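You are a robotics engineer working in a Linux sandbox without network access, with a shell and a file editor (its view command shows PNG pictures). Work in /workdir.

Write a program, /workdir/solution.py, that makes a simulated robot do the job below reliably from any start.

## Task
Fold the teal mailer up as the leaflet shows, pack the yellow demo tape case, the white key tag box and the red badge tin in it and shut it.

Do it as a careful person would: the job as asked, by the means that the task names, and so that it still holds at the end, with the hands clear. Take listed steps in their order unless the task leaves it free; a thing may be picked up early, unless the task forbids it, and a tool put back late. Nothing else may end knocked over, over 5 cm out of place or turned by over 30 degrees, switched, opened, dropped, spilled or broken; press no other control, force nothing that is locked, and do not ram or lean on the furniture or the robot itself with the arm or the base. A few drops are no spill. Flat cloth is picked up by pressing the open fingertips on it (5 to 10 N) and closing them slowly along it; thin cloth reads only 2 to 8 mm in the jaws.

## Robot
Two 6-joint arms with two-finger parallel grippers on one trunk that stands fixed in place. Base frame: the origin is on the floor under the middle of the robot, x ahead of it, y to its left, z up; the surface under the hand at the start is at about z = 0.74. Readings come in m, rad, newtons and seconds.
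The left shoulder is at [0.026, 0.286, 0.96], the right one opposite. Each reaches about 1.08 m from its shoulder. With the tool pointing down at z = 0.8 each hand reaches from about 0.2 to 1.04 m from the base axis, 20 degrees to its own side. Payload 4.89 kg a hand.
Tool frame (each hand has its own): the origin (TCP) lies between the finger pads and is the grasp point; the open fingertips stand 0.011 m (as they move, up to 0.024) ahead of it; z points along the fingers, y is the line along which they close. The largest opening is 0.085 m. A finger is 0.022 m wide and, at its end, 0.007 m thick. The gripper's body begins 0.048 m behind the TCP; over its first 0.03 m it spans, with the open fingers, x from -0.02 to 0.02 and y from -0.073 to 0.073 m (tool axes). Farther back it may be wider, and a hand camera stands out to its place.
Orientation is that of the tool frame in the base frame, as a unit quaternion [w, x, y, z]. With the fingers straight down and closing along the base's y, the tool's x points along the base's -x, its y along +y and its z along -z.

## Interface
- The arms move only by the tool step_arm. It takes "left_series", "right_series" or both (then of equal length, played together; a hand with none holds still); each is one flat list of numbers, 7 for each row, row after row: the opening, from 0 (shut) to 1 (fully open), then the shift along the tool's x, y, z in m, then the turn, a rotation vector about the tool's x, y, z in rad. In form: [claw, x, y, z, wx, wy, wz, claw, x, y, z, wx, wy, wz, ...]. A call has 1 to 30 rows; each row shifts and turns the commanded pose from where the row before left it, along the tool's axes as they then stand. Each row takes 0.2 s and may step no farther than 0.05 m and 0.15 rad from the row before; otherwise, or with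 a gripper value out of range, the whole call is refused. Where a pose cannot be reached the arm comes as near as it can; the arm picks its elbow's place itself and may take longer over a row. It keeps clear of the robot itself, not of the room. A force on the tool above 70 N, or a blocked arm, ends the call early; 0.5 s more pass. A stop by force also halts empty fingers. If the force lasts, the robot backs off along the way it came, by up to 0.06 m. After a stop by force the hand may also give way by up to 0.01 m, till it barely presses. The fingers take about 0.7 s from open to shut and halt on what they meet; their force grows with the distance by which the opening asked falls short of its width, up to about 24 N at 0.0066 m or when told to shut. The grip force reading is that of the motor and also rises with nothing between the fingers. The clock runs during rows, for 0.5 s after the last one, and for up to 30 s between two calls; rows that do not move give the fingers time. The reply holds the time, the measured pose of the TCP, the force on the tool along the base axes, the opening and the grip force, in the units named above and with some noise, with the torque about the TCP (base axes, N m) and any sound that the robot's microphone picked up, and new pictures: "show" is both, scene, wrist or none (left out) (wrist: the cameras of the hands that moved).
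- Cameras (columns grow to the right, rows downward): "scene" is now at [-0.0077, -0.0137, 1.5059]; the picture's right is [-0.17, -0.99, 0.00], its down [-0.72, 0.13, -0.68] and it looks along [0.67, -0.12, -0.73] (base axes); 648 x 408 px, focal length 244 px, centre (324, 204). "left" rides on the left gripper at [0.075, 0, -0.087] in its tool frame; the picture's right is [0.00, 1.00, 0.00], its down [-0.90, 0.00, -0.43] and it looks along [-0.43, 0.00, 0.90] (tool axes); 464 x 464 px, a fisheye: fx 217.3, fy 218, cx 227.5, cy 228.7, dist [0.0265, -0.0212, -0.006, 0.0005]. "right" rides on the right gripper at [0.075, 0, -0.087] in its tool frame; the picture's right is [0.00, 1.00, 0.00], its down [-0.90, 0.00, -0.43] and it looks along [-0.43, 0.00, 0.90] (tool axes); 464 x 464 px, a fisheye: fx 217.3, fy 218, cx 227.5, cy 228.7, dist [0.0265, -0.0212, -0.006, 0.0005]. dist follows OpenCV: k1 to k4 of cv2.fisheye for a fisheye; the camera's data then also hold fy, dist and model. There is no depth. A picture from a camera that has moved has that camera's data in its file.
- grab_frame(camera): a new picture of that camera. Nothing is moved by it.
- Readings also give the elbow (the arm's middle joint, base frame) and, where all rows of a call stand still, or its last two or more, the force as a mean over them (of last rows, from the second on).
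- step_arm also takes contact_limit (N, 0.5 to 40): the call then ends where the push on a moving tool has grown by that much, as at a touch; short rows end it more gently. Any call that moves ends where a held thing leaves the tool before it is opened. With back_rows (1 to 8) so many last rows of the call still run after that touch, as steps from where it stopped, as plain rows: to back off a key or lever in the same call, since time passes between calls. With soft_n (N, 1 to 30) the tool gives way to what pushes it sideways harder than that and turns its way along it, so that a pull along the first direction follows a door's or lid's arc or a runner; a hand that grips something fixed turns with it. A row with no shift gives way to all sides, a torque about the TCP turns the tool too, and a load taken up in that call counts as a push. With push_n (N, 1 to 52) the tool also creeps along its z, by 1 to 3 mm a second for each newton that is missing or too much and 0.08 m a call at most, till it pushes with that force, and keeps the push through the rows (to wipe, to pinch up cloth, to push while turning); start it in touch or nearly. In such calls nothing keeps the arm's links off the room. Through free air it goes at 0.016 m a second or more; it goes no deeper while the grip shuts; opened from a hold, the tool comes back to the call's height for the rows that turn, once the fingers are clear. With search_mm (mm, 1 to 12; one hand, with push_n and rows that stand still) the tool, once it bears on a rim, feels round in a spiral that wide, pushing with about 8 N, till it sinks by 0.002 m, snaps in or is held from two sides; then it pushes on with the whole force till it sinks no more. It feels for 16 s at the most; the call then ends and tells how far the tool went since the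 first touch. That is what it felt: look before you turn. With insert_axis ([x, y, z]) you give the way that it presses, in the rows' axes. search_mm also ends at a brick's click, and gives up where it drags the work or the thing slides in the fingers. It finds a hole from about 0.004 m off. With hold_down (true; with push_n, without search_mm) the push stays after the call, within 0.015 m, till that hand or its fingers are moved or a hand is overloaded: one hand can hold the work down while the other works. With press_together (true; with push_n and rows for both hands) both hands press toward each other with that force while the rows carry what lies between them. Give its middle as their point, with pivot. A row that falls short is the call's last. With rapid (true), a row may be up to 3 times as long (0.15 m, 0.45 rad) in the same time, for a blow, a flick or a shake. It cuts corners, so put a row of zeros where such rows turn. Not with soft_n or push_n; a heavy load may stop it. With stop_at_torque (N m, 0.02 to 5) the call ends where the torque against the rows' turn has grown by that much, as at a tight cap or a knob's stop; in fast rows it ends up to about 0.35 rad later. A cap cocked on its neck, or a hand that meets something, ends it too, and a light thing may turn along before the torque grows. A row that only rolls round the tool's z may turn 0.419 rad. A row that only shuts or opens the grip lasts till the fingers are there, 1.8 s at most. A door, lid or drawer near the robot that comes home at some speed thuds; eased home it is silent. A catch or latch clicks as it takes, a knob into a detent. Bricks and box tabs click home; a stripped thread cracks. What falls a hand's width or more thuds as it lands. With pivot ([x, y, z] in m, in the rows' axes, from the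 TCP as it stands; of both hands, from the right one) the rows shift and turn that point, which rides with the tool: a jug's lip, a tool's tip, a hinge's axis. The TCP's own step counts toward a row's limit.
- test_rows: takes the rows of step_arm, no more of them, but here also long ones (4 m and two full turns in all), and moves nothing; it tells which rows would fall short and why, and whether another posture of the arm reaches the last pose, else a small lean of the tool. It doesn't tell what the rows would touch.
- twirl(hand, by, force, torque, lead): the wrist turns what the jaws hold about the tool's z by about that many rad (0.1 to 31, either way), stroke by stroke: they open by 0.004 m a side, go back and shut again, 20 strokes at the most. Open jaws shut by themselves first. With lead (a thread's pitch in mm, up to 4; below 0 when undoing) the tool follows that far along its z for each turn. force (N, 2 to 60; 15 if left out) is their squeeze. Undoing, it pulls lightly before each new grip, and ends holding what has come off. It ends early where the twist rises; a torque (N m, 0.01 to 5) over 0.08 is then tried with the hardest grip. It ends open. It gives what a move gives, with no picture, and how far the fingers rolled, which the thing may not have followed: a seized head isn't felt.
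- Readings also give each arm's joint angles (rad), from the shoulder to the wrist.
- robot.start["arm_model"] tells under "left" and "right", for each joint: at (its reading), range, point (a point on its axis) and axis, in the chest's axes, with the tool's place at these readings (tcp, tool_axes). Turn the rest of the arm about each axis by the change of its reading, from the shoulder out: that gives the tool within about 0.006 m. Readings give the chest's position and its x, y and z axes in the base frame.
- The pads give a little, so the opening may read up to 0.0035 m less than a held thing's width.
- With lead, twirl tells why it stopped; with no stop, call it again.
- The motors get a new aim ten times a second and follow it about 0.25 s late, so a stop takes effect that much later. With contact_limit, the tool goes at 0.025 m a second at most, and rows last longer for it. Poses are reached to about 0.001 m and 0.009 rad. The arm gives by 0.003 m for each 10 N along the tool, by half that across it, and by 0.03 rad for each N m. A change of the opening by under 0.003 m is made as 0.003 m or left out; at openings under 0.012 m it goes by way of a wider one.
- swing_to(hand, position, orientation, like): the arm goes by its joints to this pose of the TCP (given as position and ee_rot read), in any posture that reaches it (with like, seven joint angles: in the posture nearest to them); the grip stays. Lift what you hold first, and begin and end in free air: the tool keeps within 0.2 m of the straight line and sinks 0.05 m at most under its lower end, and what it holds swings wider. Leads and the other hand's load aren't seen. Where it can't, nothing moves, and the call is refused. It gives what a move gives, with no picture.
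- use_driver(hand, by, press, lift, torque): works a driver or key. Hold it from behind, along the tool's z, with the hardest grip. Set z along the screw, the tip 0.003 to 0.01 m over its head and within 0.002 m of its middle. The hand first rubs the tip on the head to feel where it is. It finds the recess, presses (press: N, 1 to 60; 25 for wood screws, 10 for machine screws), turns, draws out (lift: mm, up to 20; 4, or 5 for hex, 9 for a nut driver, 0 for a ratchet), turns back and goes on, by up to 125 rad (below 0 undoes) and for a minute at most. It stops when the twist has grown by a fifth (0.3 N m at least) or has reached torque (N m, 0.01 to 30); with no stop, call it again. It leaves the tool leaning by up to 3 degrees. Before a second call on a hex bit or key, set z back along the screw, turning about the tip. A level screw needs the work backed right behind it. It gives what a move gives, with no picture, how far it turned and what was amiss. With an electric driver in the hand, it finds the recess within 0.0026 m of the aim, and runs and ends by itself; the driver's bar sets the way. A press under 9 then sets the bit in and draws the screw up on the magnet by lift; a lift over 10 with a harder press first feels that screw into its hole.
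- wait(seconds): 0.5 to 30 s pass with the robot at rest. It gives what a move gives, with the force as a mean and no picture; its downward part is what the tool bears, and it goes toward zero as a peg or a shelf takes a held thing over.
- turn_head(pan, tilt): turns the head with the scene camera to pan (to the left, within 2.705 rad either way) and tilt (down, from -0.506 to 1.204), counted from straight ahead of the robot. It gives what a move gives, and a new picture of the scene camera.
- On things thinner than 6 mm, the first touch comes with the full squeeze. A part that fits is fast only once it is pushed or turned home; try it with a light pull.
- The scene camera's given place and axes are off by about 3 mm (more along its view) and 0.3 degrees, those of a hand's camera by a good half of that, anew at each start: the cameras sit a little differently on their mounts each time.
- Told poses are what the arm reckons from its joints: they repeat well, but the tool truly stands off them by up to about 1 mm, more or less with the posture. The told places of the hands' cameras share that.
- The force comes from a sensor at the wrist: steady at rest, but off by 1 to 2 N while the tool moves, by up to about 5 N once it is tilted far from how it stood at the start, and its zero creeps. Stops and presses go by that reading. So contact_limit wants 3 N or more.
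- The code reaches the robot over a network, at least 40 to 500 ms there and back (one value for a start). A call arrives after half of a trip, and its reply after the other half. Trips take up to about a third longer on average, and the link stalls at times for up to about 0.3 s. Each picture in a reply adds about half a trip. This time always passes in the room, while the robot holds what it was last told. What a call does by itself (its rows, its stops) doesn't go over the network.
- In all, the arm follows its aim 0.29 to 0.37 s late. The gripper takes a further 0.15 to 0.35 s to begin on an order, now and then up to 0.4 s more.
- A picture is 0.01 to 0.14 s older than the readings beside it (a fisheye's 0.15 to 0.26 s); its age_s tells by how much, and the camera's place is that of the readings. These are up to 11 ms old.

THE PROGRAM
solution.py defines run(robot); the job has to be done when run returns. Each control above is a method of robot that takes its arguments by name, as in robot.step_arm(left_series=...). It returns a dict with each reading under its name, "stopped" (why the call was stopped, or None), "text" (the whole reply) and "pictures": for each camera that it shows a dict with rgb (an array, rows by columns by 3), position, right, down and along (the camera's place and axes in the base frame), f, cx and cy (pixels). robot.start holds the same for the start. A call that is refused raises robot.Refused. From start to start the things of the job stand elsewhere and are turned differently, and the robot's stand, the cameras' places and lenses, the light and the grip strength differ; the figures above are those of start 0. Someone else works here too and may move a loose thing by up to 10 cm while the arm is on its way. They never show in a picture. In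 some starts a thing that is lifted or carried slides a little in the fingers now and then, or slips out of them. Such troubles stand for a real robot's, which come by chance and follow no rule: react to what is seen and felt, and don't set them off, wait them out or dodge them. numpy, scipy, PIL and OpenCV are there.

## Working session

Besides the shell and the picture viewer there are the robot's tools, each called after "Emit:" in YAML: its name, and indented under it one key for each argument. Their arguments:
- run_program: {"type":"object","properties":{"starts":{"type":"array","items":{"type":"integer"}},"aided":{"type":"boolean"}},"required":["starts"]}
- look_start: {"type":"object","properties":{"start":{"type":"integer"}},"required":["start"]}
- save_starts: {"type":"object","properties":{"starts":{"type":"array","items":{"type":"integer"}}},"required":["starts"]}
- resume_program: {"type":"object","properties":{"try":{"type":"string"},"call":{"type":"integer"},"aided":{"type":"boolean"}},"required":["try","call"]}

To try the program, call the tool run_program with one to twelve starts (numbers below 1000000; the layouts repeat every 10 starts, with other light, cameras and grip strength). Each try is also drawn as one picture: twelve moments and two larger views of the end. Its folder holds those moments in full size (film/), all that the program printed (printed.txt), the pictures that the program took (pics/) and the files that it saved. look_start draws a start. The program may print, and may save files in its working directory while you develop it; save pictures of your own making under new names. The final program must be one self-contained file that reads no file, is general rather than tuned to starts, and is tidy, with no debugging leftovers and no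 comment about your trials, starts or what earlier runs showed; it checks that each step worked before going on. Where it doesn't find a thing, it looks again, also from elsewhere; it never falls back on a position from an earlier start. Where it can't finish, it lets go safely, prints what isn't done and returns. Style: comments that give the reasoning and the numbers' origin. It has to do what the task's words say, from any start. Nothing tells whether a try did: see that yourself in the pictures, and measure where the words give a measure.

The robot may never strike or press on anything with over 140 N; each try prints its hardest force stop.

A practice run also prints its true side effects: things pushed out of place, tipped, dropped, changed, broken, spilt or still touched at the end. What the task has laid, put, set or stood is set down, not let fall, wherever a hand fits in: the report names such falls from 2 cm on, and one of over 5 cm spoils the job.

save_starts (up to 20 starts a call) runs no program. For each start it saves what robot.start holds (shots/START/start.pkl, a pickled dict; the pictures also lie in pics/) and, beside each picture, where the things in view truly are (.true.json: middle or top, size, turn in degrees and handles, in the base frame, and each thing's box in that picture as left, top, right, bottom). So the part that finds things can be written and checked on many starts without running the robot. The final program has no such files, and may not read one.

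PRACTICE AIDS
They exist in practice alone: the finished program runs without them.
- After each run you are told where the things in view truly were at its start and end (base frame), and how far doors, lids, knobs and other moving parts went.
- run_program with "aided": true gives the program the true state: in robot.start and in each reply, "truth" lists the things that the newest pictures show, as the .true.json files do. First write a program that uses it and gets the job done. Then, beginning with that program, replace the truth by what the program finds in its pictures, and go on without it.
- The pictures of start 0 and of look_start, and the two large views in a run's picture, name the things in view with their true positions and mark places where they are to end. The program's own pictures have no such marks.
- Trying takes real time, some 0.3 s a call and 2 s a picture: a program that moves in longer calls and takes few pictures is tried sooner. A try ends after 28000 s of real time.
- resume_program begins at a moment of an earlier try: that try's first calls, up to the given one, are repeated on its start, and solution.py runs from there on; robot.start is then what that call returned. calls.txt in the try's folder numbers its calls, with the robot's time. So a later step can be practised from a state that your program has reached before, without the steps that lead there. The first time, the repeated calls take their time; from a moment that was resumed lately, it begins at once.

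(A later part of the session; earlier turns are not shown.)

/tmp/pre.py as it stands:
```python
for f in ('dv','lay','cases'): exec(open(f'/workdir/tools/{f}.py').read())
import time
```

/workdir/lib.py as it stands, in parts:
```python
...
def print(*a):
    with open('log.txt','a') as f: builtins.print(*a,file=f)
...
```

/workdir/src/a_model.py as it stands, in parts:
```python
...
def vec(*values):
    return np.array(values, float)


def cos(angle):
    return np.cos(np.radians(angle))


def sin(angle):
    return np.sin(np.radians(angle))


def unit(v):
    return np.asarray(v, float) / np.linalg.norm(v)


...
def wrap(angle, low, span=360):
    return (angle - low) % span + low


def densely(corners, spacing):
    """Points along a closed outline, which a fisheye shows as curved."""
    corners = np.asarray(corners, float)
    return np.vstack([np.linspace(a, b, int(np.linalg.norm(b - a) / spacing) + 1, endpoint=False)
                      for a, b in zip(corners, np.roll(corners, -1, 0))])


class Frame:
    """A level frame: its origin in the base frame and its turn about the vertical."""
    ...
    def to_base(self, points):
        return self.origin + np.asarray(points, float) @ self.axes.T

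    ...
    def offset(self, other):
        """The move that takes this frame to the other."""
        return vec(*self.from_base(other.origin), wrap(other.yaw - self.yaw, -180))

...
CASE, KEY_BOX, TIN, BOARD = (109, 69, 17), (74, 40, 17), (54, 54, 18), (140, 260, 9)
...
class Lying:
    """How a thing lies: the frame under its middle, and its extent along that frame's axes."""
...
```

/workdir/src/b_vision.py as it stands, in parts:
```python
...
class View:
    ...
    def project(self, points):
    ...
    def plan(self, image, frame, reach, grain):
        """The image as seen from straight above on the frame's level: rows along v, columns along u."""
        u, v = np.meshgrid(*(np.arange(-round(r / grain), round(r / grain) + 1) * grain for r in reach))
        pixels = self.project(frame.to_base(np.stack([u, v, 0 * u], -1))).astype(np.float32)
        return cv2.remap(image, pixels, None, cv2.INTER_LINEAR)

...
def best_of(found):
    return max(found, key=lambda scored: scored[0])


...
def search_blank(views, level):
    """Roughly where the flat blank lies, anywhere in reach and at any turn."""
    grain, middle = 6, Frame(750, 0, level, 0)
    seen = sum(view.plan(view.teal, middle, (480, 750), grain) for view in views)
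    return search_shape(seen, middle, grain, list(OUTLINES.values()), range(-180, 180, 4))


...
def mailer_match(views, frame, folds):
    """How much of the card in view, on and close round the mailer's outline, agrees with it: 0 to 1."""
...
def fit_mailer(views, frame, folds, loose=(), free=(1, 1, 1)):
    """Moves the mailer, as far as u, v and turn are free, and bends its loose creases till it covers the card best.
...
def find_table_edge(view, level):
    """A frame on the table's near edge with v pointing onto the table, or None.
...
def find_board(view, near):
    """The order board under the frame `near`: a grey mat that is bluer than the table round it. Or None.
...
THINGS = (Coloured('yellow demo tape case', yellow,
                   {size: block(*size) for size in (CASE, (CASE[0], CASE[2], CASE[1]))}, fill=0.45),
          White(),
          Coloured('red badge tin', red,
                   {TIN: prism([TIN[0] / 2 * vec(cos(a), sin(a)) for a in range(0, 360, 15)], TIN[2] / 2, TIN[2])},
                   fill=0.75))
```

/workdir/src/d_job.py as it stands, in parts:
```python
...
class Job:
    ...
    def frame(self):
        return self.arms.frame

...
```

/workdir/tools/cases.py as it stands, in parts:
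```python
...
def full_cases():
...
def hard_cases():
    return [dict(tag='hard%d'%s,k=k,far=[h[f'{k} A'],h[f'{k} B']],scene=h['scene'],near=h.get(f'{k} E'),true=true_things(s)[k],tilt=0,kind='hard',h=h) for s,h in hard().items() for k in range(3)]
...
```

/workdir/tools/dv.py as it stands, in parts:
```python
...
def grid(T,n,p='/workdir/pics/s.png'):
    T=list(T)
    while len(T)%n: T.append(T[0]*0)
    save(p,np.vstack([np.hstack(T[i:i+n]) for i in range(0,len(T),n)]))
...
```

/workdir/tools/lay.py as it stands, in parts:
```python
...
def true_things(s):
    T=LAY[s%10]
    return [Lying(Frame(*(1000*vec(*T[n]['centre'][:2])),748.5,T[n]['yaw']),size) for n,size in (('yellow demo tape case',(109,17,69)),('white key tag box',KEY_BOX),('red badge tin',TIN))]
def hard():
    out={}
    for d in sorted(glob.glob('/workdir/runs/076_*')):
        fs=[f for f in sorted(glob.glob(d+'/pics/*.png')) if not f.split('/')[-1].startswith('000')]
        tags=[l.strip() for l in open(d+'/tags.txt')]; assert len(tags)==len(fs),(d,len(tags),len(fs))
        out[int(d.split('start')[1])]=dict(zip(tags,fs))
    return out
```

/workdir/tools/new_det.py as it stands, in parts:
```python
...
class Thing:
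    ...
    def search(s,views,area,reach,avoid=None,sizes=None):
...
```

View /workdir/pics/s.png

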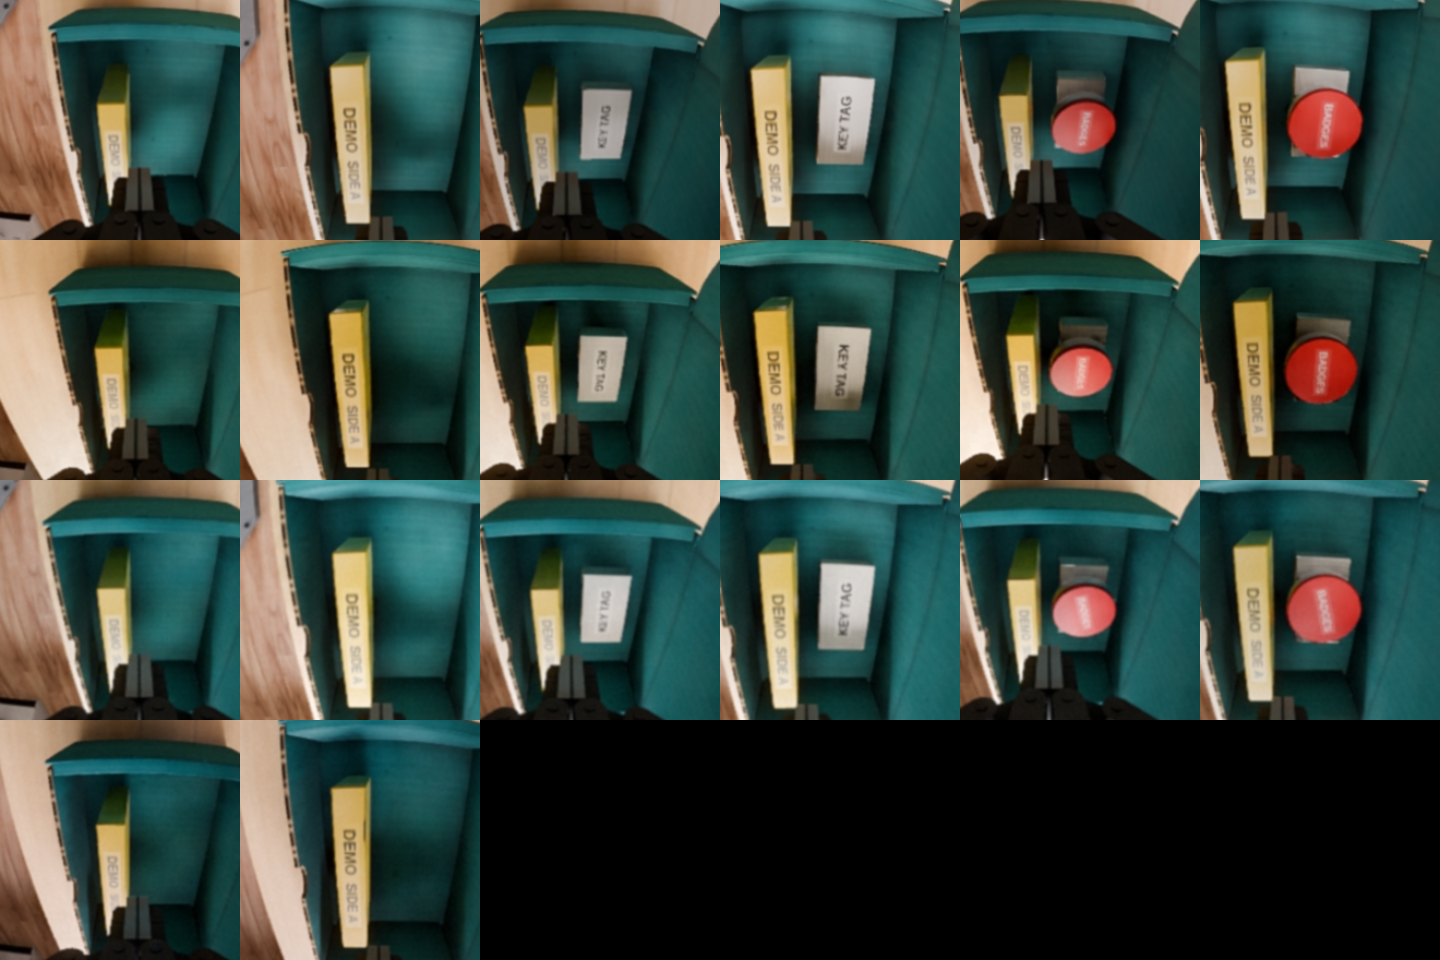

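```bash
cd /workdir && cat > /tmp/d.py <<'E'
exec(open('/tmp/pre.py').read())
T=[]
for s,h in hard().items():
    views=[VW(h['over left']),VW(h['over right'])]; L=LAY[s%10]
    fr,_=fit_mailer(views,search_blank(views,740),{}); m=L['teal mailer']; tm=Frame(*(1000*vec(*m['centre'][:2])),740,m['yaw'])
    e=[find_table_edge(v,740) for v in views]
    b=L['order board']; tb=Frame(*(1000*vec(*b['centre'][:2])),740,b['yaw'])
    area=Frame(*views[0].place[:2]+(80,0),749,-90); seen=[th.search(views[:1],area,(250,250)) for th in THINGS]
    ok=[l for q,l in seen if q>0.6]; bd=None
    if ok:
        x,y,_=np.median([l.frame.origin for l in ok],0); bd=find_board(views[0],Frame(x,y,740,-90))
    print(s,'blank %.2f'%mailer_match(views,fr,{}),tm.offset(fr),'edge',[x and (x.origin[0].round(),x.yaw) for x in e],'things',['%.2f/%.0f'%(q,np.linalg.norm(l.frame.origin-t.frame.origin)) for (q,l),t in zip(seen,true_things(s))],'board',bd and tb.offset(bd.frame))
    if s in (71,74,109,132,153,151): T+=[cv2.resize(np.uint8(v.rgb),(340,340),interpolation=cv2.INTER_AREA) for v in views]
grid(T,4)
E
python3 /tmp/d.py
```

```text
106 blank 0.95 [ 1.  -0.8  0.   0. ] edge [(np.float64(452.0), np.float64(-90.0)), (np.float64(454.0), np.float64(-90.0))] things ['0.98/3', '0.87/2', '0.97/1'] board [0.7 2.3 0.  0. ]
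109 blank 0.94 [ 6.7  2.1  0.  -0.3] edge [(np.float64(603.0), np.float64(-90.0)), (np.float64(602.0), np.float64(-90.0))] things ['0.00/623', '0.97/4', '0.41/1'] board [4.2 4.8 0.  1. ]
117 blank 0.94 [4.9 1.6 0.  0.5] edge [(np.float64(600.0), np.float64(-90.0)), (np.float64(604.0), np.float64(-90.0))] things ['0.98/4', '0.80/3', '0.98/2'] board [  1.6 -10.7   0.    2. ]
124 blank 0.94 [ 1.8  0.3  0.  -0.6] edge [(np.float64(603.0), np.float64(-90.0)), (np.float64(599.0), np.float64(-90.0))] things ['0.72/283', '0.70/2', '0.97/1'] board [0.5 4.8 0.  0. ]
132 blank 0.97 [ 1.4 -1.6  0.  -0.1] edge [(np.float64(451.0), np.float64(-90.0)), (np.float64(449.0), np.float64(-90.0))] things ['0.72/106', '0.33/1', '0.34/219'] board [-4.7 77.6  0.   4. ]
151 blank 0.94 [2.8 0.6 0.  0.5] edge [(np.float64(600.0), np.float64(-90.0)), (np.float64(601.0), np.float64(-90.0))] things ['0.95/6', '0.70/2', '0.97/3'] board [-1.2  3.8  0.   2. ]
152 blank 0.97 [1.4 0.4 0.  0.2] edge [(np.float64(456.0), np.float64(-90.0)), (np.float64(450.0), np.float64(-90.0))] things ['0.98/4', '0.76/4', '0.30/208'] board [0.4 8.4 0.  0. ]
153 blank 0.96 [0.9 0.6 0.  0.4] edge [(np.float64(454.0), np.float64(-90.5)), (np.float64(452.0), np.float64(-90.0))] things ['0.98/3', '0.71/3', '0.95/3'] board [0.5 3.4 0.  1. ]
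168 blank 0.96 [ 1.9 -0.9  0.  -0.5] edge [(np.float64(501.0), np.float64(-90.5)), (np.float64(500.0), np.float64(-90.0))] things ['0.90/4', '0.85/4', '0.98/3'] board [ 6.9  5.2  0.  -4. ]
177 blank 0.94 [3.4 1.7 0.  0.5] edge [(np.float64(602.0), np.float64(-90.0)), (np.float64(601.0), np.float64(-90.0))] things ['0.98/3', '0.65/2', '0.97/1'] board [12.3 -3.4  0.  -8. ]
71 blank 0.95 [ 3.3 -0.4  0.   0.7] edge [(np.float64(597.0), np.float64(-90.0)), (np.float64(600.0), np.float64(-90.0))] things ['0.87/20', '0.46/4', '0.97/2'] board [-10.6 167.4   0.    8. ]
74 blank 0.97 [ 0.2  0.8  0.  -0.2] edge [(np.float64(602.0), np.float64(-90.0)), (np.float64(601.0), np.float64(-90.0))] things ['0.67/49', '0.97/1', '0.97/4'] board [-4.3  7.   0.   2. ]
```

View /workdir/pics/s.png

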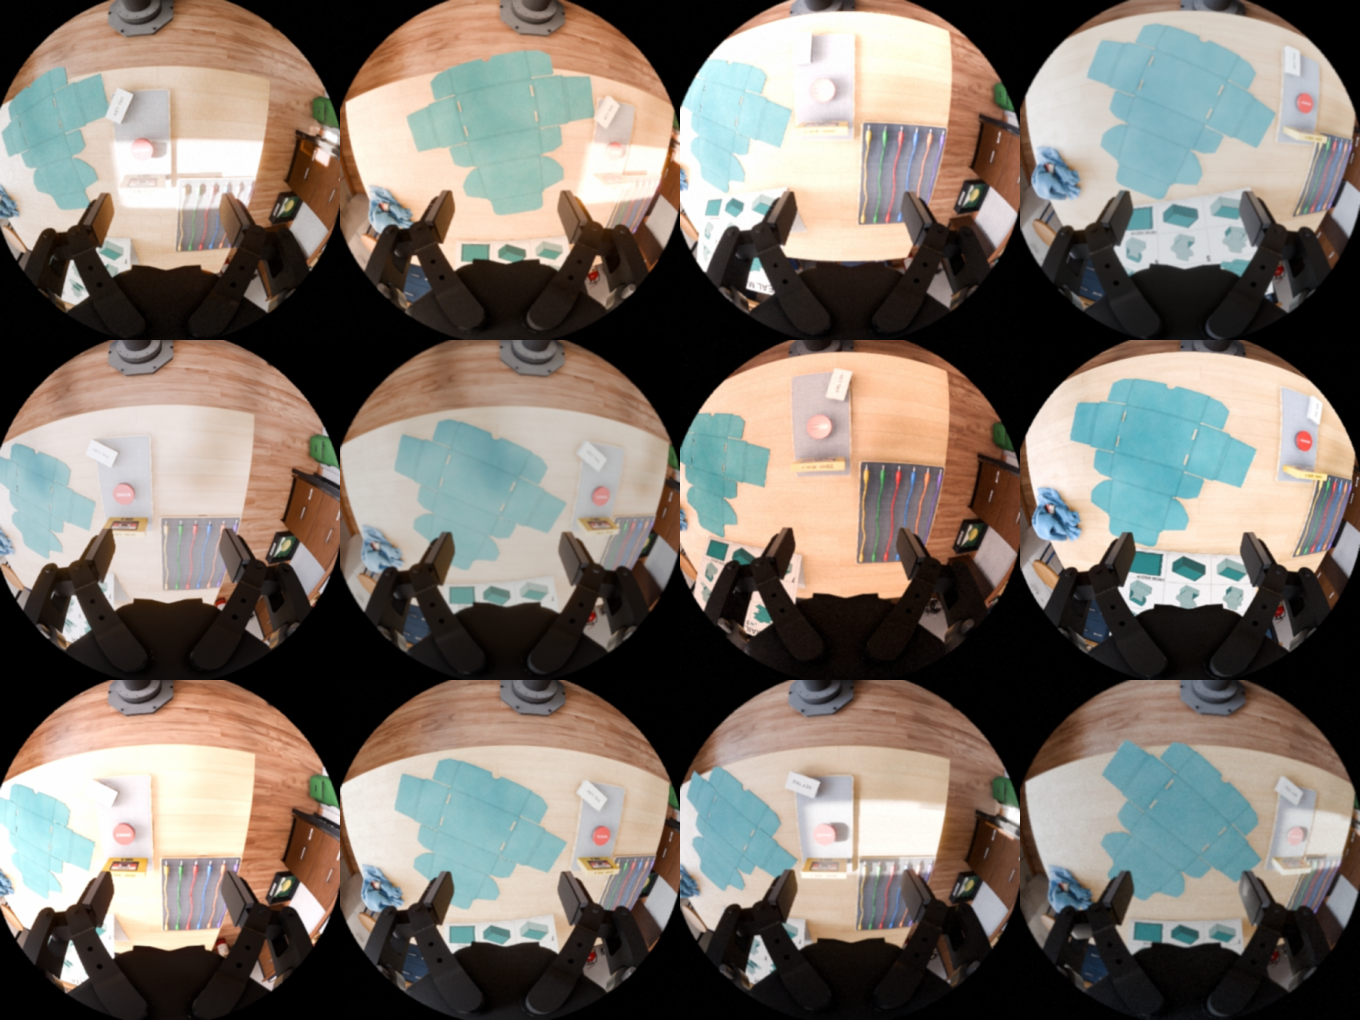

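```bash
cd /workdir && cat > tools/new_det.py <<'E'
P=dict(c=2.0,top=1.5,sig=3,low=0.3,piece=12,col=0.25,teal=0.5,neutral=0.45,sat=246,finger=1,blur=0.5)
WAYS=12
def edges(self, slack):
    if not hasattr(self,'_e'):
        gx, gy = (cv2.Sobel(self.rgb, -1, dx, 1 - dx, scale=1 / 8) for dx in (1, 0))
        usual = cv2.GaussianBlur(np.sqrt((gx ** 2 + gy ** 2).sum(2)), (0, 0), P['sig']) + P['c']
        maps = []
        x, y = np.meshgrid(*[np.arange(-4, 5)] * 2)
        for a in np.arange(WAYS) * 180 / WAYS:
            c, s = float(cos(a)), float(sin(a))
            line = np.exp(-((x * c + y * s) / 3) ** 2 - ((y * c - x * s) / 0.5) ** 2)
            across = cv2.filter2D(gy * c - gx * s, -1, line / line.sum())
            maps.append(np.clip((np.linalg.norm(across, axis=2) / usual - P['low']) / (P['top'] - P['low']), 0, 1))
        maps=np.array(maps)
        maps=np.maximum(maps,P['neutral']*(self.rgb.min(2)>P['sat']))
        if P['finger']:
            dark=cv2.dilate(cv2.erode(1-self.known,np.ones((13,13))),np.ones((15,15)))>0
            maps[:,dark]=P['neutral']
        self._e = {None: np.float32(maps)}
    e=self._e
    if slack not in e:
        k=cv2.getStructuringElement(cv2.MORPH_ELLIPSE,(2*slack+1,)*2)
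        e[slack]=np.array([cv2.GaussianBlur(cv2.dilate(m,k),(0,0),slack/2+P['blur']) for m in e[None]])
    return e[slack]
def at(maps, pixels, *index):
    h,w=maps.shape[-2:]
    x,y=np.moveaxis(np.clip(np.rint(pixels),0,(w-1,h-1)).astype(int),-1,0)
    return maps[(*index,y,x)]

class Body:
    def __init__(s,size,rnd=False,spacing=None):
        spacing=(spacing or P['piece'])*(2 if size==BOARD else 1)
        s.size=size; a,b,h=size[0]/2,size[1]/2,size[2]; E=[]
        ring=[vec(a*cos(t),a*sin(t),0) for t in range(0,360,20)] if rnd else [vec(-a,-b,0),vec(a,-b,0),vec(a,b,0),vec(-a,b,0)]
        up=vec(0,0,1); 
        for i,p in enumerate(ring):
            q,o=ring[(i+1)%len(ring)],ring[i-1]; n,m=unit(np.cross(q-p,up)),unit(np.cross(p-o,up))
            L=[(p+h*up,q+h*up,up,up),(p,q,n,n)]+([] if rnd else [(p,p+h*up,n,m)])
            for A,B,n1,n2 in L:
                k=max(1,round(np.linalg.norm(B-A)/spacing))
                E+=[(A+(B-A)*(j+.5)/k,(B-A)/k,n1,n2) for j in range(k)]
        s.mid,s.way,s.n1,s.n2=np.array(E).transpose(1,0,2)
        s.spots=np.array([p*f+h*up for p in densely(ring,25*(2 if size==BOARD else 1)) for f in (0.75,)])
        s.round=rnd
def rotate(points,yaws):
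    c,s=cos(yaws)[:,None],sin(yaws)[:,None]; x,y,z=points.T
    return np.stack([c*x-s*y,s*x+c*y,z+0*c],-1)
def view_score(view,body,places,slack,colour):
    """places: (n,4) x,y,z,yaw"""
    yaw=places[:,3]; mid=places[:,None,:3]+rotate(body.mid,yaw); eye=view.place-mid
    seen=np.maximum((rotate(body.n1,yaw)*eye).sum(-1),(rotate(body.n2,yaw)*eye).sum(-1))>0
    px=view.project(mid); way=view.project(mid+rotate(body.way,yaw))-px
    w=np.hypot(way[...,0],way[...,1])*seen
    idx=np.rint(np.arctan2(way[...,1],way[...,0])*WAYS/np.pi).astype(int)%WAYS
    e=(at(edges(view,slack),px,idx)*w).sum(1)/w.sum(1)
    sp=view.project(places[:,None,:3]+rotate(body.spots,yaw))
    return e, at(colour,sp).mean(1), at(np.maximum(view.teal,0),sp).mean(1)
def soft_yellow(r,g,b):
    wood = (g > np.percentile(g, 60)) & (r > b + 12) & (r < 250)
    hue = np.median((g - b)[wood]) / max(5, np.median((r - g)[wood])) if wood.any() else 1
    return np.float32((g - b > (hue + 0.2) * (r - g) + 5 + 1.5 * np.maximum(r - 248, 0)) & (r > g - 2))
def soft_red(r,g,b): return np.clip((r-g-1.5*np.abs(g-b)-5)/25,0,1)
def soft_white(r,g,b):
    return np.clip(1.5-(np.maximum(np.maximum(r,g),b)-np.minimum(np.minimum(r,g),b))/30,0,1)*np.clip((g-np.percentile(g,70))/20+1,0,1)
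def soft_grey(r,g,b):
    return np.clip((b-r)/(b+r+20)/0.06+1.5,0,1)*(g>70)
NEI=np.array(list(itertools.product((-1,0,1),(-1,0,1),(0,),(-1,0,1))))
class Thing:
    def __init__(s,name,colour,sizes,rnd=False,yaws=range(0,180,10),grain=6):
        s.name,s.colour,s.sizes,s.rnd,s.yaws,s.grain=name,colour,sizes,rnd,yaws,grain
    def score(s,views,body,places,mm,cols):
        out=[]
        for v,c in zip(views,cols):
            slack=int(round(mm*v.lens['f']/np.linalg.norm(v.place-places[:,:3].mean(0))))
            e,col,teal=view_score(v,body,places,slack,c); out.append(e+P['col']*col-P['teal']*teal)
        return np.mean(out,0)
    def search(s,views,area,reach,keep=None,sizes=None):
        cols=[s.colour(*cv2.split(v.rgb)) for v in views]; found=[]
        for size in sizes or s.sizes:
            body=Body(size,s.rnd); coarse=Body(size,s.rnd,22)
            us,vs=(np.arange(-r,r+1,s.grain) for r in reach)
            xy=area.to_base(np.array(list(itertools.product(us,vs,[0]))))
            places=np.vstack([np.c_[xy,np.full(len(xy),y)] for y in s.yaws]); step=vec(s.grain,s.grain,0,s.yaws.step*(not s.rnd))
            for i,mm in enumerate((s.grain*.8,3,2,1)):
                if keep is not None: places=places[keep(places)]
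                sc=s.score(views,body if i else coarse,places,mm,cols); o=np.argsort(-sc)
                best=sc[o[0]],Lying(Frame(*places[o[0]]),size)
                step=step/2; places=np.unique((places[o[:(200,60,20,1)[i]],None]+NEI*step).reshape(-1,4),axis=0)
            found.append(best)
        return best_of(found)
NEW=(Thing('case',soft_yellow,[(109,17,69),CASE]),Thing('key',soft_white,[KEY_BOX,(74,17,40)]),Thing('tin',soft_red,[TIN],True,range(1)))
NBOARD=Thing('board',soft_grey,[BOARD],False,range(-102,-77,4),10)
def err(l,t,k):
    return np.r_[l.frame.origin[:2]-t.frame.origin[:2], 0 if k==2 else wrap(l.frame.yaw-t.frame.yaw,-90,180)]
E
cat > /tmp/e.py <<'E'
exec(open('/tmp/pre.py').read()); exec(open('/workdir/tools/new_det.py').read())
for s,h in hard().items():
    b=LAY[s%10]['order board']; tb=Lying(Frame(*(1000*vec(*b['centre'][:2])),740,b['yaw']),BOARD); o=[]
    for keys in (('over left','over right','scene'),('over left','over right')):
        views=[VW(h[k]) for k in keys]; area=Frame(750,200,740,-90); t0=time.time()
        q,l=NBOARD.search(views,area,(300,250)); dt=time.time()-t0
        fq,fl=NBOARD.search(views,area,(300,250),lambda p:np.linalg.norm(p[:,:2]-tb.frame.origin[:2],axis=1)>40)
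        o+=['%.2f'%q,err(l,tb,0),'false %.2f'%fq,err(fl,tb,0),'%.1fs |'%dt]
    print(s,tb.frame.origin,tb.frame.yaw,*o)
E
python3 /tmp/e.py
```

```text
106 [650. 225. 740.] -90.0 0.65 [ 3.8 -0.   0.5] false 0.65 [218.8  15.   -0.5] 1.7s | 0.83 [ 3.8 -1.3  0.5] false 0.72 [46.2  1.2  2. ] 0.8s |
109 [785. 121. 740.] -89.0 0.68 [ 2.5 -4.7  0.5] false 0.68 [121.2 155.2   1. ] 1.6s | 0.71 [ 1.2 -4.7  0.5] false 0.72 [120.  155.2   0.5] 0.8s |
117 [800. 175. 740.] -90.0 0.71 [-1.2 -3.8  0. ] false 0.57 [208.8 176.3   3.5] 1.5s | 0.79 [-2.5 -1.2  0.5] false 0.64 [-47.5  -2.5  -0.5] 0.6s |
124 [800. 125. 740.] -90.0 0.67 [206.2 160.    0. ] false 0.67 [206.2 160.    0. ] 1.4s | 0.68 [-3.8 -1.2  0.5] false 0.64 [206.2 160.    0. ] 0.7s |
132 [650. 125. 740.] -90.0 0.76 [215.  257.5   1. ] false 0.76 [215.  257.5   1. ] 1.7s | 0.82 [215. 255.   0.] false 0.82 [215. 255.   0.] 0.9s |
151 [800.  75. 740.] -90.0 0.66 [205.  256.3   0.5] false 0.66 [205.  256.3   0.5] 1.5s | 0.65 [205.  158.8  -0.5] false 0.65 [205.  158.8  -0.5] 0.9s |
152 [650. 125. 740.] -90.0 0.70 [217.5 250.    0. ] false 0.70 [217.5 250.    0. ] 1.8s | 0.71 [217.5 172.5  -0.5] false 0.71 [217.5 172.5  -0.5] 1.1s |
153 [643. 121. 740.] -89.0 0.70 [220.8 175.2   0. ] false 0.70 [220.8 175.2   0. ] 1.5s | 0.70 [220.8 175.2   0. ] false 0.70 [220.8 175.2   0. ] 0.6s |
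168 [700. 275. 740.] -90.0 0.67 [216.2 186.3   0.5] false 0.67 [216.2 186.3   0.5] 1.2s | 0.66 [215. 180.   1.] false 0.66 [215. 180.   1.] 0.5s |
177 [800. 175. 740.] -90.0 0.63 [203.8 158.8  -0.5] false 0.63 [203.8 158.8  -0.5] 1.2s | 0.69 [-1.2 -3.8  0. ] false 0.58 [208.8 175.    3.5] 0.5s |
71 [800.  75. 740.] -90.0 0.73 [-1.2 -2.5 -0.5] false 0.64 [208.8 171.3  -5.5] 1.2s | 0.81 [-1.2 -2.5 -0.5] false 0.66 [203.8 160.    0. ] 0.5s |
74 [800. 125. 740.] -90.0 0.75 [-3.8  0.   1. ] false 0.68 [ 56.2 155.    0.5] 1.3s | 0.81 [-1.2  0.   0.5] false 0.70 [208.8 160.    0. ] 0.6s |
```

```bash
cd /workdir && python3 - <<'E'
import re
s=open('tools/new_det.py').read()
s=s.replace("""        s.round=rnd
""","""        s.round=rnd
        R=densely(ring,25*(2 if size==BOARD else 1)); s.inner=np.array([p*(1-np.minimum(0.5,vec(.12/a*min(a,b)*2,.12/b*min(a,b)*2,0)))+h*up for p in R])
        s.outer=np.array([p*(1+vec(8/a,8/b,0))+h*up for p in R])
""")
s=s.replace("""    return e, at(colour,sp).mean(1), at(np.maximum(view.teal,0),sp).mean(1)""",
"""    sp=view.project(places[:,None,:3]+rotate(body.inner,yaw)); so=view.project(places[:,None,:3]+rotate(body.outer,yaw))
    ci,co=at(colour,sp),at(colour,so)
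    return e, (ci*(1-P['out']*co)).mean(1), at(np.maximum(view.teal,0),sp).mean(1)""")
s=s.replace("    sp=view.project(places[:,None,:3]+rotate(body.spots,yaw))\n","")
s=s.replace("P=dict(","P=dict(out=0.5,")
s=s.replace("return np.clip((b-r)/(b+r+20)/0.06+1.5,0,1)*(g>70)","return np.clip((b-r)/(b+r+20)/0.06+1.7,0,1)*np.clip((g/np.percentile(g,80)-0.5)/0.15,0,1)")
s=s.replace("out.append(e+P['col']*col","out.append(e+P['col']*(2 if s.name=='board' else 1)*col")
open('tools/new_det.py','w').write(s)
E
python3 /tmp/e.py; cat > /tmp/f.py <<'E'
exec(open('/tmp/pre.py').read()); exec(open('/workdir/tools/new_det.py').read())
T=[]
for s,h in hard().items():
    if s in (109,132,152,153,168,124):
      for k in ('over left','scene'):
        v=VW(h[k]); p=Frame(800,230,745,-90)
        T+=[v.plan(np.uint8(v.rgb),p,(250,300),2.4)[::-1],np.dstack([np.uint8(255*v.plan(np.float32(soft_grey(*cv2.split(v.rgb))),p,(250,300),2.4))]*3)[::-1]]
grid(T,8)
E
python3 /tmp/f.py
```

```text
106 [650. 225. 740.] -90.0 0.81 [ 2.5 -0.   0.5] false 0.74 [220.   13.8  -1. ] 1.5s | 1.02 [ 2.5 -1.3  0.5] false 0.90 [-40.   -1.3   0. ] 0.7s |
109 [785. 121. 740.] -89.0 0.81 [ 2.5 -4.7  0.5] false 0.78 [118.8 254.    2.5] 1.5s | 0.84 [ 1.2 -4.7  0.5] false 0.85 [120.  155.2   0.5] 0.7s |
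117 [800. 175. 740.] -90.0 0.90 [-2.5 -2.5 -0.5] false 0.79 [-41.2  -2.5  -0.5] 1.5s | 0.98 [-2.5 -2.5 -0.5] false 0.84 [-47.5  -1.2  -0.5] 0.7s |
124 [800. 125. 740.] -90.0 0.79 [-1.2 -1.2  0.5] false 0.79 [208.8 251.3   0. ] 1.6s | 0.90 [208.8 251.3   0. ] false 0.80 [206.2 251.3   0.5] 0.8s |
132 [650. 125. 740.] -90.0 0.83 [215.  257.5   1. ] false 0.83 [215.  257.5   1. ] 1.6s | 0.95 [215.  257.5   1. ] false 0.95 [215.  257.5   1. ] 0.8s |
151 [800.  75. 740.] -90.0 0.81 [207.5 255.   -1. ] false 0.81 [207.5 255.   -1. ] 1.7s | 0.78 [207.5 253.8  -1. ] false 0.78 [207.5 253.8  -1. ] 0.8s |
152 [650. 125. 740.] -90.0 0.86 [-1.2 -1.3  0.5] false 0.80 [-67.5  -1.3   0. ] 1.5s | 0.90 [-1.2 -1.3  0.5] false 0.86 [-61.2  -1.3   0. ] 1.0s |
153 [643. 121. 740.] -89.0 0.93 [-3.  4.  0.] false 0.79 [-51.8   4.    0. ] 1.7s | 0.97 [4.5 4.  0.5] false 0.86 [-53.    2.7   0. ] 0.8s |
168 [700. 275. 740.] -90.0 0.89 [ 2.5  2.5 -0.5] false 0.82 [213.8 182.5   3. ] 1.9s | 0.93 [ 2.5  2.5 -0.5] false 0.80 [213.8 181.3   2. ] 0.9s |
177 [800. 175. 740.] -90.0 0.79 [207.5 180.    1. ] false 0.79 [207.5 180.    1. ] 1.8s | 0.85 [208.8 177.5   2.5] false 0.75 [208.8 175.    3.5] 0.9s |
71 [800.  75. 740.] -90.0 0.88 [-1.2 -2.5 -0.5] false 0.84 [-68.8  -2.5   0.5] 1.8s | 0.95 [ 0.  -1.2  1.5] false 0.90 [-67.5  -2.5   0.5] 0.9s |
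74 [800. 125. 740.] -90.0 0.92 [-5.   0.   0.5] false 0.83 [ 55.  152.5   2. ] 1.7s | 1.00 [0. 0. 0.] false 0.87 [ 57.5 155.    0.5] 0.8s |
```

View /workdir/pics/s.png

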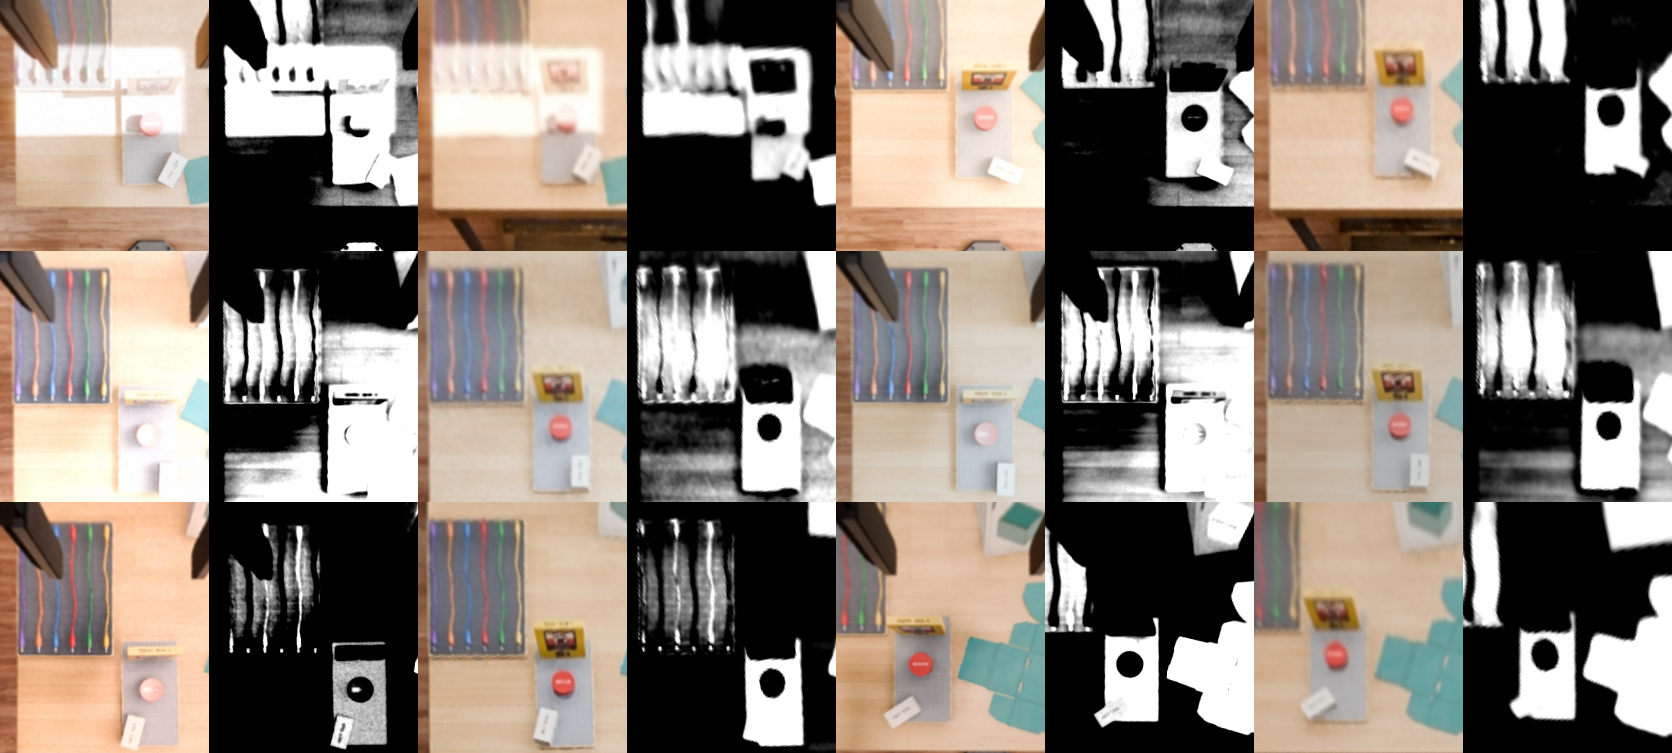

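```bash
cd /workdir && cat > /tmp/g.py <<'E'
exec(open('/tmp/pre.py').read()); exec(open('/workdir/tools/new_det.py').read())
P.update(eval(sys.argv[1]) if len(sys.argv)>1 else {})
for s,h in hard().items():
    o=[]; views=[VW(h[k]) for k in ('over left','over right','scene')]; t0=time.time()
    for k,th in enumerate(NEW):
        t=true_things(s)[k]; area=Frame(750,200,749,-90)
        q,l=th.search(views,Frame(*t.frame.origin+(2,3,0),-90),(6,6),sizes=th.sizes[:1])
        fq,fl=th.search(views,area,(250,250),lambda p:np.linalg.norm(p[:,:2]-t.frame.origin[:2],axis=1)>(60,45,30)[k],sizes=th.sizes[:1])
        o+=['%.2f'%q,'%-17s'%err(l,t,k).round(),'f %.2f'%fq,'%-14s'%err(fl,t,k)[:2].round(),'|']
    print('%3d'%s,*o,'%.1fs'%(time.time()-t0),flush=True)
E
python3 /tmp/g.py
```

```text
106 0.74 [-1. -1.  0.]     f 0.41 [-3. 61.]      | 0.79 [ 0. -1. -2.]     f 0.51 [266. 172.]    | 0.88 [-0. -1.  0.]     f 0.46 [ 97. 192.]    | 12.7s
109 0.66 [ 3. -1. -1.]     f 0.56 [-94. 132.]    | 0.85 [ 2. -4. -2.]     f 0.77 [102. 163.]    | 0.53 [ 4. -2.  0.]     f 0.53 [  2. 107.]    | 11.5s
117 0.79 [-1. -4.  0.]     f 0.32 [10. 79.]      | 0.92 [ 3. -3.  0.]     f 0.44 [232. 285.]    | 0.93 [ 0. -4.  0.]     f 0.43 [ 90. 270.]    | 11.6s
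124 0.81 [-1. -2. -1.]     f 0.39 [80. 93.]      | 0.88 [ 0. -3.  2.]     f 0.44 [204. 168.]    | 0.95 [-1. -3.  0.]     f 0.46 [-112.  -37.]  | 12.2s
132 0.76 [-0. 11.  1.]     f 0.48 [176.  98.]    | 0.74 [-2.  4. -0.]     f 0.53 [215. 288.]    | 0.81 [-1.  2.  0.]     f 0.43 [ 98. 286.]    | 12.0s
151 0.61 [-2.  1.  1.]     f 0.40 [112.  98.]    | 0.81 [-1.  0.  2.]     f 0.44 [186.  37.]    | 0.91 [-2.  0.  0.]     f 0.43 [88. -1.]      | 10.7s
152 0.77 [ 0.  1. -1.]     f 0.49 [55. 99.]      | 0.78 [-0.  0. -0.]     f 0.49 [217. 324.]    | 0.83 [2. 1. 0.]        f 0.40 [102. 280.]    | 11.0s
153 0.82 [-2.  8.  2.]     f 0.50 [166. 104.]    | 0.83 [-1.  2.  0.]     f 0.52 [215. 237.]    | 0.90 [-2.  1.  0.]     f 0.44 [105. 282.]    | 12.2s
168 0.81 [ 0. -2. -1.]     f 0.47 [-289.  -30.]  | 0.82 [ 0. -2. -2.]     f 0.48 [ 403. -207.]  | 0.99 [-1. -2.  0.]     f 0.43 [-102.   34.]  | 12.4s
177 0.78 [-2. -2.  1.]     f 0.49 [-393.   67.]  | 0.92 [-0. -2.  2.]     f 0.49 [214.  -8.]    | 0.99 [-0. -2.  0.]     f 0.43 [-136.    1.]  | 11.0s
 71 0.74 [-2. -2.  0.]     f 0.43 [50. 96.]      | 0.78 [-1. -3.  2.]     f 0.56 [125.  -7.]    | 0.94 [-0. -1.  0.]     f 0.42 [ 10. 334.]    | 12.0s
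 74 0.81 [-1.  1.  0.]     f 0.44 [110.  93.]    | 0.90 [-0. -2.  3.]     f 0.65 [ 56. 162.]    | 0.74 [-1.  0.  0.]     f 0.44 [-8. 33.]      | 12.1s
```

```bash
cd /workdir && cat > /tmp/h.py <<'E'
exec(open('/tmp/pre.py').read()); exec(open('/workdir/tools/new_det.py').read())
P.update(eval(sys.argv[2]) if len(sys.argv)>2 else {})
C=hard_cases() if sys.argv[1]=='hard' else [c for c in full_cases() if c['kind']==sys.argv[1] and c['tilt']<30]
C.sort(key=lambda c:c['k'])
for c in C:
    k=c['k']; th=NEW[k]; t=c['true']; views=[VW(f) for f in c['far']+([c['scene']] if 'scene' in c else [])]
    near=Frame(*t.frame.origin+(2,3,0),-90); R=(120,120)
    q,l=th.search(views,near,(6,6),sizes=th.sizes[:1])
    far=lambda p:np.linalg.norm(p[:,:2]-t.frame.origin[:2],axis=1)>(60,45,30)[k]
    fq,fl=th.search(views,near,R,far,sizes=th.sizes[:1])
    o=['%.2f'%q,'%-15s'%err(l,t,k).round(),'f %.2f'%fq,'%-14s'%err(fl,t,k)[:2].round()]
    if k<2:
        aq,al=th.search(views,near,R,sizes=th.sizes[1:]); o+=['alt %.2f'%aq,'%-14s'%err(al,t,k)[:2].round()]
    if c['near']:
        v=VW(c['near']); q1,l1=th.search([v],l.frame,(6,6),sizes=th.sizes[:1]); q2,l2=th.search(views+[v,v,v],l.frame,(6,6),sizes=th.sizes[:1])
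        o+=['| near %.2f'%q1,'%-17s'%err(l1,t,k),'all %.2f'%q2,err(l2,t,k)]
    print('%-16s'%c['tag'],th.name[:3],*o,flush=True)
E
python3 /tmp/h.py hard > /tmp/h1.txt & python3 /tmp/h.py board > /tmp/h2.txt; wait; cat /tmp/h1.txt /tmp/h2.txt
```

```text
hard106          cas 0.71 [-2.  2. -1.]   f 0.44 [-0. 60.]      alt 0.52 [29. 20.]      | near 1.11 [-0.4 -1.6  0. ]  all 0.89 [-1.  -0.8  0. ]
hard109          cas 0.60 [3. 0. 0.]      f 0.53 [-92. 122.]    alt 0.57 [-65. 122.]    | near 0.81 [-0.1 -2.2  0.2]  all 0.66 [ 1.3 -2.4  1.5]
hard117          cas 0.78 [-2. -4.  0.]   f 0.41 [ 4. 80.]      alt 0.53 [27.  1.]      | near 0.87 [-1.   1.5  0. ]  all 0.77 [-1.  0.  0.]
hard124          cas 0.77 [-1. -2. -1.]   f 0.45 [49. 95.]      alt 0.57 [28.  1.]      | near 1.02 [ 0.5 -2.4  0. ]  all 0.88 [-0.3 -2.4  0. ]
hard132          cas 0.81 [-0.  2.  0.]   f 0.46 [-2. 60.]      alt 0.55 [15. 13.]      | near 0.95 [ 2.  -0.8  0. ]  all 0.81 [ 1.2 -0.8 -1.2]
hard151          cas 0.76 [-4.  1.  0.]   f 0.38 [96. 98.]      alt 0.61 [21.  6.]      | near 0.98 [-0.2  1.5  0. ]  all 0.78 [-0.2  1.5  0. ]
hard152          cas 0.81 [ 2. -2. -1.]   f 0.43 [19. 78.]      alt 0.52 [18.  3.]      | near 1.05 [-1.1 -3.   0. ]  all 0.86 [-1.1 -2.9  0. ]
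hard153          cas 0.82 [-4.  8. -1.]   f 0.46 [124.  92.]    alt 0.49 [11.  8.]      | near 1.05 [-1.8  2.2  0.2]  all 0.87 [-2.5  1.5 -1. ]
hard168          cas 0.82 [-1. -2. -1.]   f 0.47 [127.  75.]    alt 0.52 [ 46. 128.]    | near 1.01 [-0.9 -0.8  0. ]  all 0.91 [-1.  -1.5 -1.2]
hard177          cas 0.82 [-3. -2.  0.]   f 0.45 [47. 95.]      alt 0.57 [22.  3.]      | near 0.85 [0.5 0.8 1.2]     all 0.79 [-1.  0.  0.]
hard71           cas 0.73 [-2. -2.  0.]   f 0.37 [96. 98.]      alt 0.55 [25. -4.]      | near 0.87 [-0.2  0.   0. ]  all 0.78 [-0.2  0.   0. ]
hard74           cas 0.79 [-2.  2. -1.]   f 0.41 [118.  83.]    alt 0.55 [-105.  103.]  | near 1.00 [ 1.1 -2.4  0. ]  all 0.81 [ 0.4 -0.1 -1.2]
hard106          key 0.80 [-2. -2.  2.]   f 0.50 [ 64. -14.]    alt 0.61 [-8. -4.]      | near 1.12 [-0.7 -0.3  0.5]  all 0.96 [-0.7 -0.3  0.5]
hard109          key 0.90 [ 3. -2.  0.]   f 0.69 [126.  -5.]    alt 0.64 [127. -19.]    | near 0.98 [2.7 0.5 1.8]     all 0.91 [ 2.7 -0.2  0.5]
hard117          key 0.85 [ 2. -3.  2.]   f 0.47 [ 24. -40.]    alt 0.71 [-2. -4.]      | near 1.13 [-0.9 -2.  -1. ]  all 0.98 [-0.8 -2.4  0.2]
hard124          key 0.87 [ 2. -2. -1.]   f 0.54 [64. -2.]      alt 0.53 [ 4. -5.]      | near 1.07 [ 0.5 -0.8  0.2]  all 0.96 [ 1.  -1.7  0.2]
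hard132          key 0.80 [0. 5. 3.]      f 0.59 [-3. 45.]      alt 0.62 [-2. -7.]      | near 0.87 [ 1.4 -1.5  0.8]  all 0.76 [ 2.1 -0.6 -0.5]
hard151          key 0.88 [-3.  0.  1.]   f 0.52 [64.  2.]      alt 0.65 [-9.  3.]      | near 1.10 [-1.8  1.5 -0.2]  all 0.97 [-1.8  0.8  1. ]
hard152          key 0.87 [ 3. -2.  1.]   f 0.58 [77. -4.]      alt 0.61 [ -3. -14.]    | near 0.92 [-1.8 -2.2  0.8]  all 0.86 [-0.2 -2.1  2. ]
hard153          key 0.85 [-3. -2. -1.]   f 0.55 [-24. -69.]    alt 0.63 [-13. -13.]    | near 0.88 [ 0.4 -2.8 -1. ]  all 0.82 [-0.3 -2.8 -1. ]
hard168          key 0.84 [-0. -3. -0.]   f 0.59 [-16. -72.]    alt 0.66 [-8. -5.]      | near 1.09 [ 0.5 -1.5  0.8]  all 0.94 [ 1.  -2.4  0.8]
hard177          key 0.91 [-0. -1.  0.]   f 0.50 [127. -38.]    alt 0.65 [-4. -2.]      | near 1.10 [-0.2 -0.8  0.2]  all 1.01 [-0.2 -0.8  0.2]
hard71           key 0.76 [-2. -1.  2.]   f 0.66 [-21.  71.]    alt 0.67 [ 4. -5.]      | near 1.05 [-1.   1.5 -0.2]  all 0.89 [-1.   0.9 -0.2]
hard74           key 0.89 [-1. -2.  0.]   f 0.67 [64. 69.]      alt 0.63 [ 88. 123.]    | near 1.11 [-0.3  0.4  0.2]  all 0.99 [-0.1  1.   0.2]
hard106          tin 0.91 [-1.  0.  0.]   f 0.46 [ 96. 117.]    | near 1.03 [0.5 0.  0. ]     all 0.96 [-1.  0.  0.]
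hard109          tin 0.61 [ 4. -1.  0.]   f 0.47 [-114.  -47.]  | near 0.77 [ 2.8 -0.8  0. ]  all 0.69 [ 3.5 -0.8  0. ]
hard117          tin 0.96 [-0. -2.  0.]   f 0.43 [84. -8.]      | near 1.05 [-1.  -0.8  0. ]  all 1.00 [-0.2 -0.8  0. ]
hard124          tin 1.00 [ 2. -2.  0.]   f 0.44 [ 88. -28.]    | near 1.07 [1.2 0.  0. ]     all 1.04 [1.2 0.  0. ]
hard132          tin 0.95 [-0.  4.  0.]   f 0.45 [96.  2.]      | near 1.06 [0.5 2.2 0. ]     all 1.00 [-0.2  2.2  0. ]
hard151          tin 0.98 [-2.  0.  0.]   f 0.41 [95. -1.]      | near 1.05 [-1.8  0.   0. ]  all 1.02 [-1.8  0.   0. ]
hard152          tin 0.98 [ 2. -2.  0.]   f 0.41 [89. -8.]      | near 1.05 [ 2.8 -2.2  0. ]  all 1.01 [ 2.  -2.2  0. ]
hard153          tin 0.90 [-2. -2.  0.]   f 0.42 [94.  4.]      | near 1.00 [-2.5 -1.5  0. ]  all 0.95 [-2.5 -2.2  0. ]
hard168          tin 0.99 [-0. -3.  0.]   f 0.50 [-102.   34.]  | near 1.06 [-0.2 -1.5  0. ]  all 1.02 [-1.  -2.2  0. ]
hard177          tin 1.02 [-0. -1.  0.]   f 0.39 [ 88. -28.]    | near 1.07 [-0.2 -0.8  0. ]  all 1.04 [-0.2 -0.8  0. ]
hard71           tin 0.93 [-2. -1.  0.]   f 0.50 [-96. -38.]    | near 1.08 [-1.  0.  0.]     all 1.00 [-1.  0.  0.]
hard74           tin 0.76 [-2.  1.  0.]   f 0.51 [-5. 30.]      | near 0.68 [-1.   1.5  0. ]  all 0.71 [-2.5  0.8  0. ]
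060_start37#238  cas 0.89 [-0. -1. -1.]   f 0.69 [118. 112.]    alt 0.56 [ 40. 124.]    | near 0.99 [-0.2  0.8  0. ]  all 0.95 [-0.9  0.9  0. ]
061_start37#238  cas 0.88 [-2. -2. -1.]   f 0.69 [118. 111.]    alt 0.51 [ 40. 125.]    | near 0.99 [-0.1 -0.   0. ]  all 0.96 [-0.1 -0.   0. ]
062_start50#187  cas 0.87 [-4.  0. -1.]   f 0.49 [45. 95.]      alt 0.54 [ 45. 122.]    | near 0.45 [-4.  -2.2 28.8]  all 0.62 [-2.6 -1.6 -1.2]
062_start51#197  cas 0.94 [2. 0. 0.]      f 0.54 [ 4. 60.]      alt 0.55 [ 42. 124.]    | near 0.45 [  3.5  -6.  -42.5] all 0.64 [2. 0. 0.]
062_start52#186  cas 0.95 [-2. -2.  0.]   f 0.48 [117.  76.]    alt 0.58 [ 45. 122.]    | near 0.43 [  8.8 -10.5  11.2] all 0.55 [-1.8 -2.2  1.2]
062_start53#188  cas 0.95 [-5. -2. -1.]   f 0.54 [118.  78.]    alt 0.58 [ 50. 128.]    | near 0.39 [  6.5 -12.8   9. ] all 0.50 [-4.8 -1.5 -1. ]
063_start37#238  cas 0.89 [-1. -2. -1.]   f 0.69 [120. 112.]    alt 0.52 [ 39. 125.]    | near 1.01 [-0.9 -0.8  1.2]  all 0.97 [-1.  -0.8  0. ]
070_start57#187  cas 0.90 [-5. -2.  0.]   f 0.42 [ 98. 114.]    alt 0.53 [ 42. 124.]    | near 0.97 [-0.2  3.   0. ]  all 0.79 [-1.   3.  -1.2]
070_start58#187  cas 0.94 [ 1. -1. -1.]   f 0.50 [52. 92.]      alt 0.58 [ 49. 128.]    | near 0.99 [-1.1 -3.   0. ]  all 0.94 [-1.1 -3.   0. ]
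070_start59#185  cas 0.93 [0. 0. 0.]      f 0.50 [-2. 62.]      alt 0.55 [ 63. 125.]    | near 1.01 [ 1.2 -2.1  0.2]  all 0.96 [ 1.2 -2.1  0.2]
070_start60#187  cas 0.92 [-1. -2.  0.]   f 0.50 [17. 77.]      alt 0.57 [ 44. 122.]    | near 0.99 [-0.2  0.   0. ]  all 0.95 [-0.2  0.   0. ]
070_start61#195  cas 0.91 [ 0. -1.  0.]   f 0.43 [-0. 62.]      alt 0.47 [ 40. 123.]    | near 1.03 [0.5 0.  0. ]     all 0.98 [0.5 0.  0. ]bash: 13471 Killed                     python3 /tmp/h.py board > /tmp/h2.txt
```

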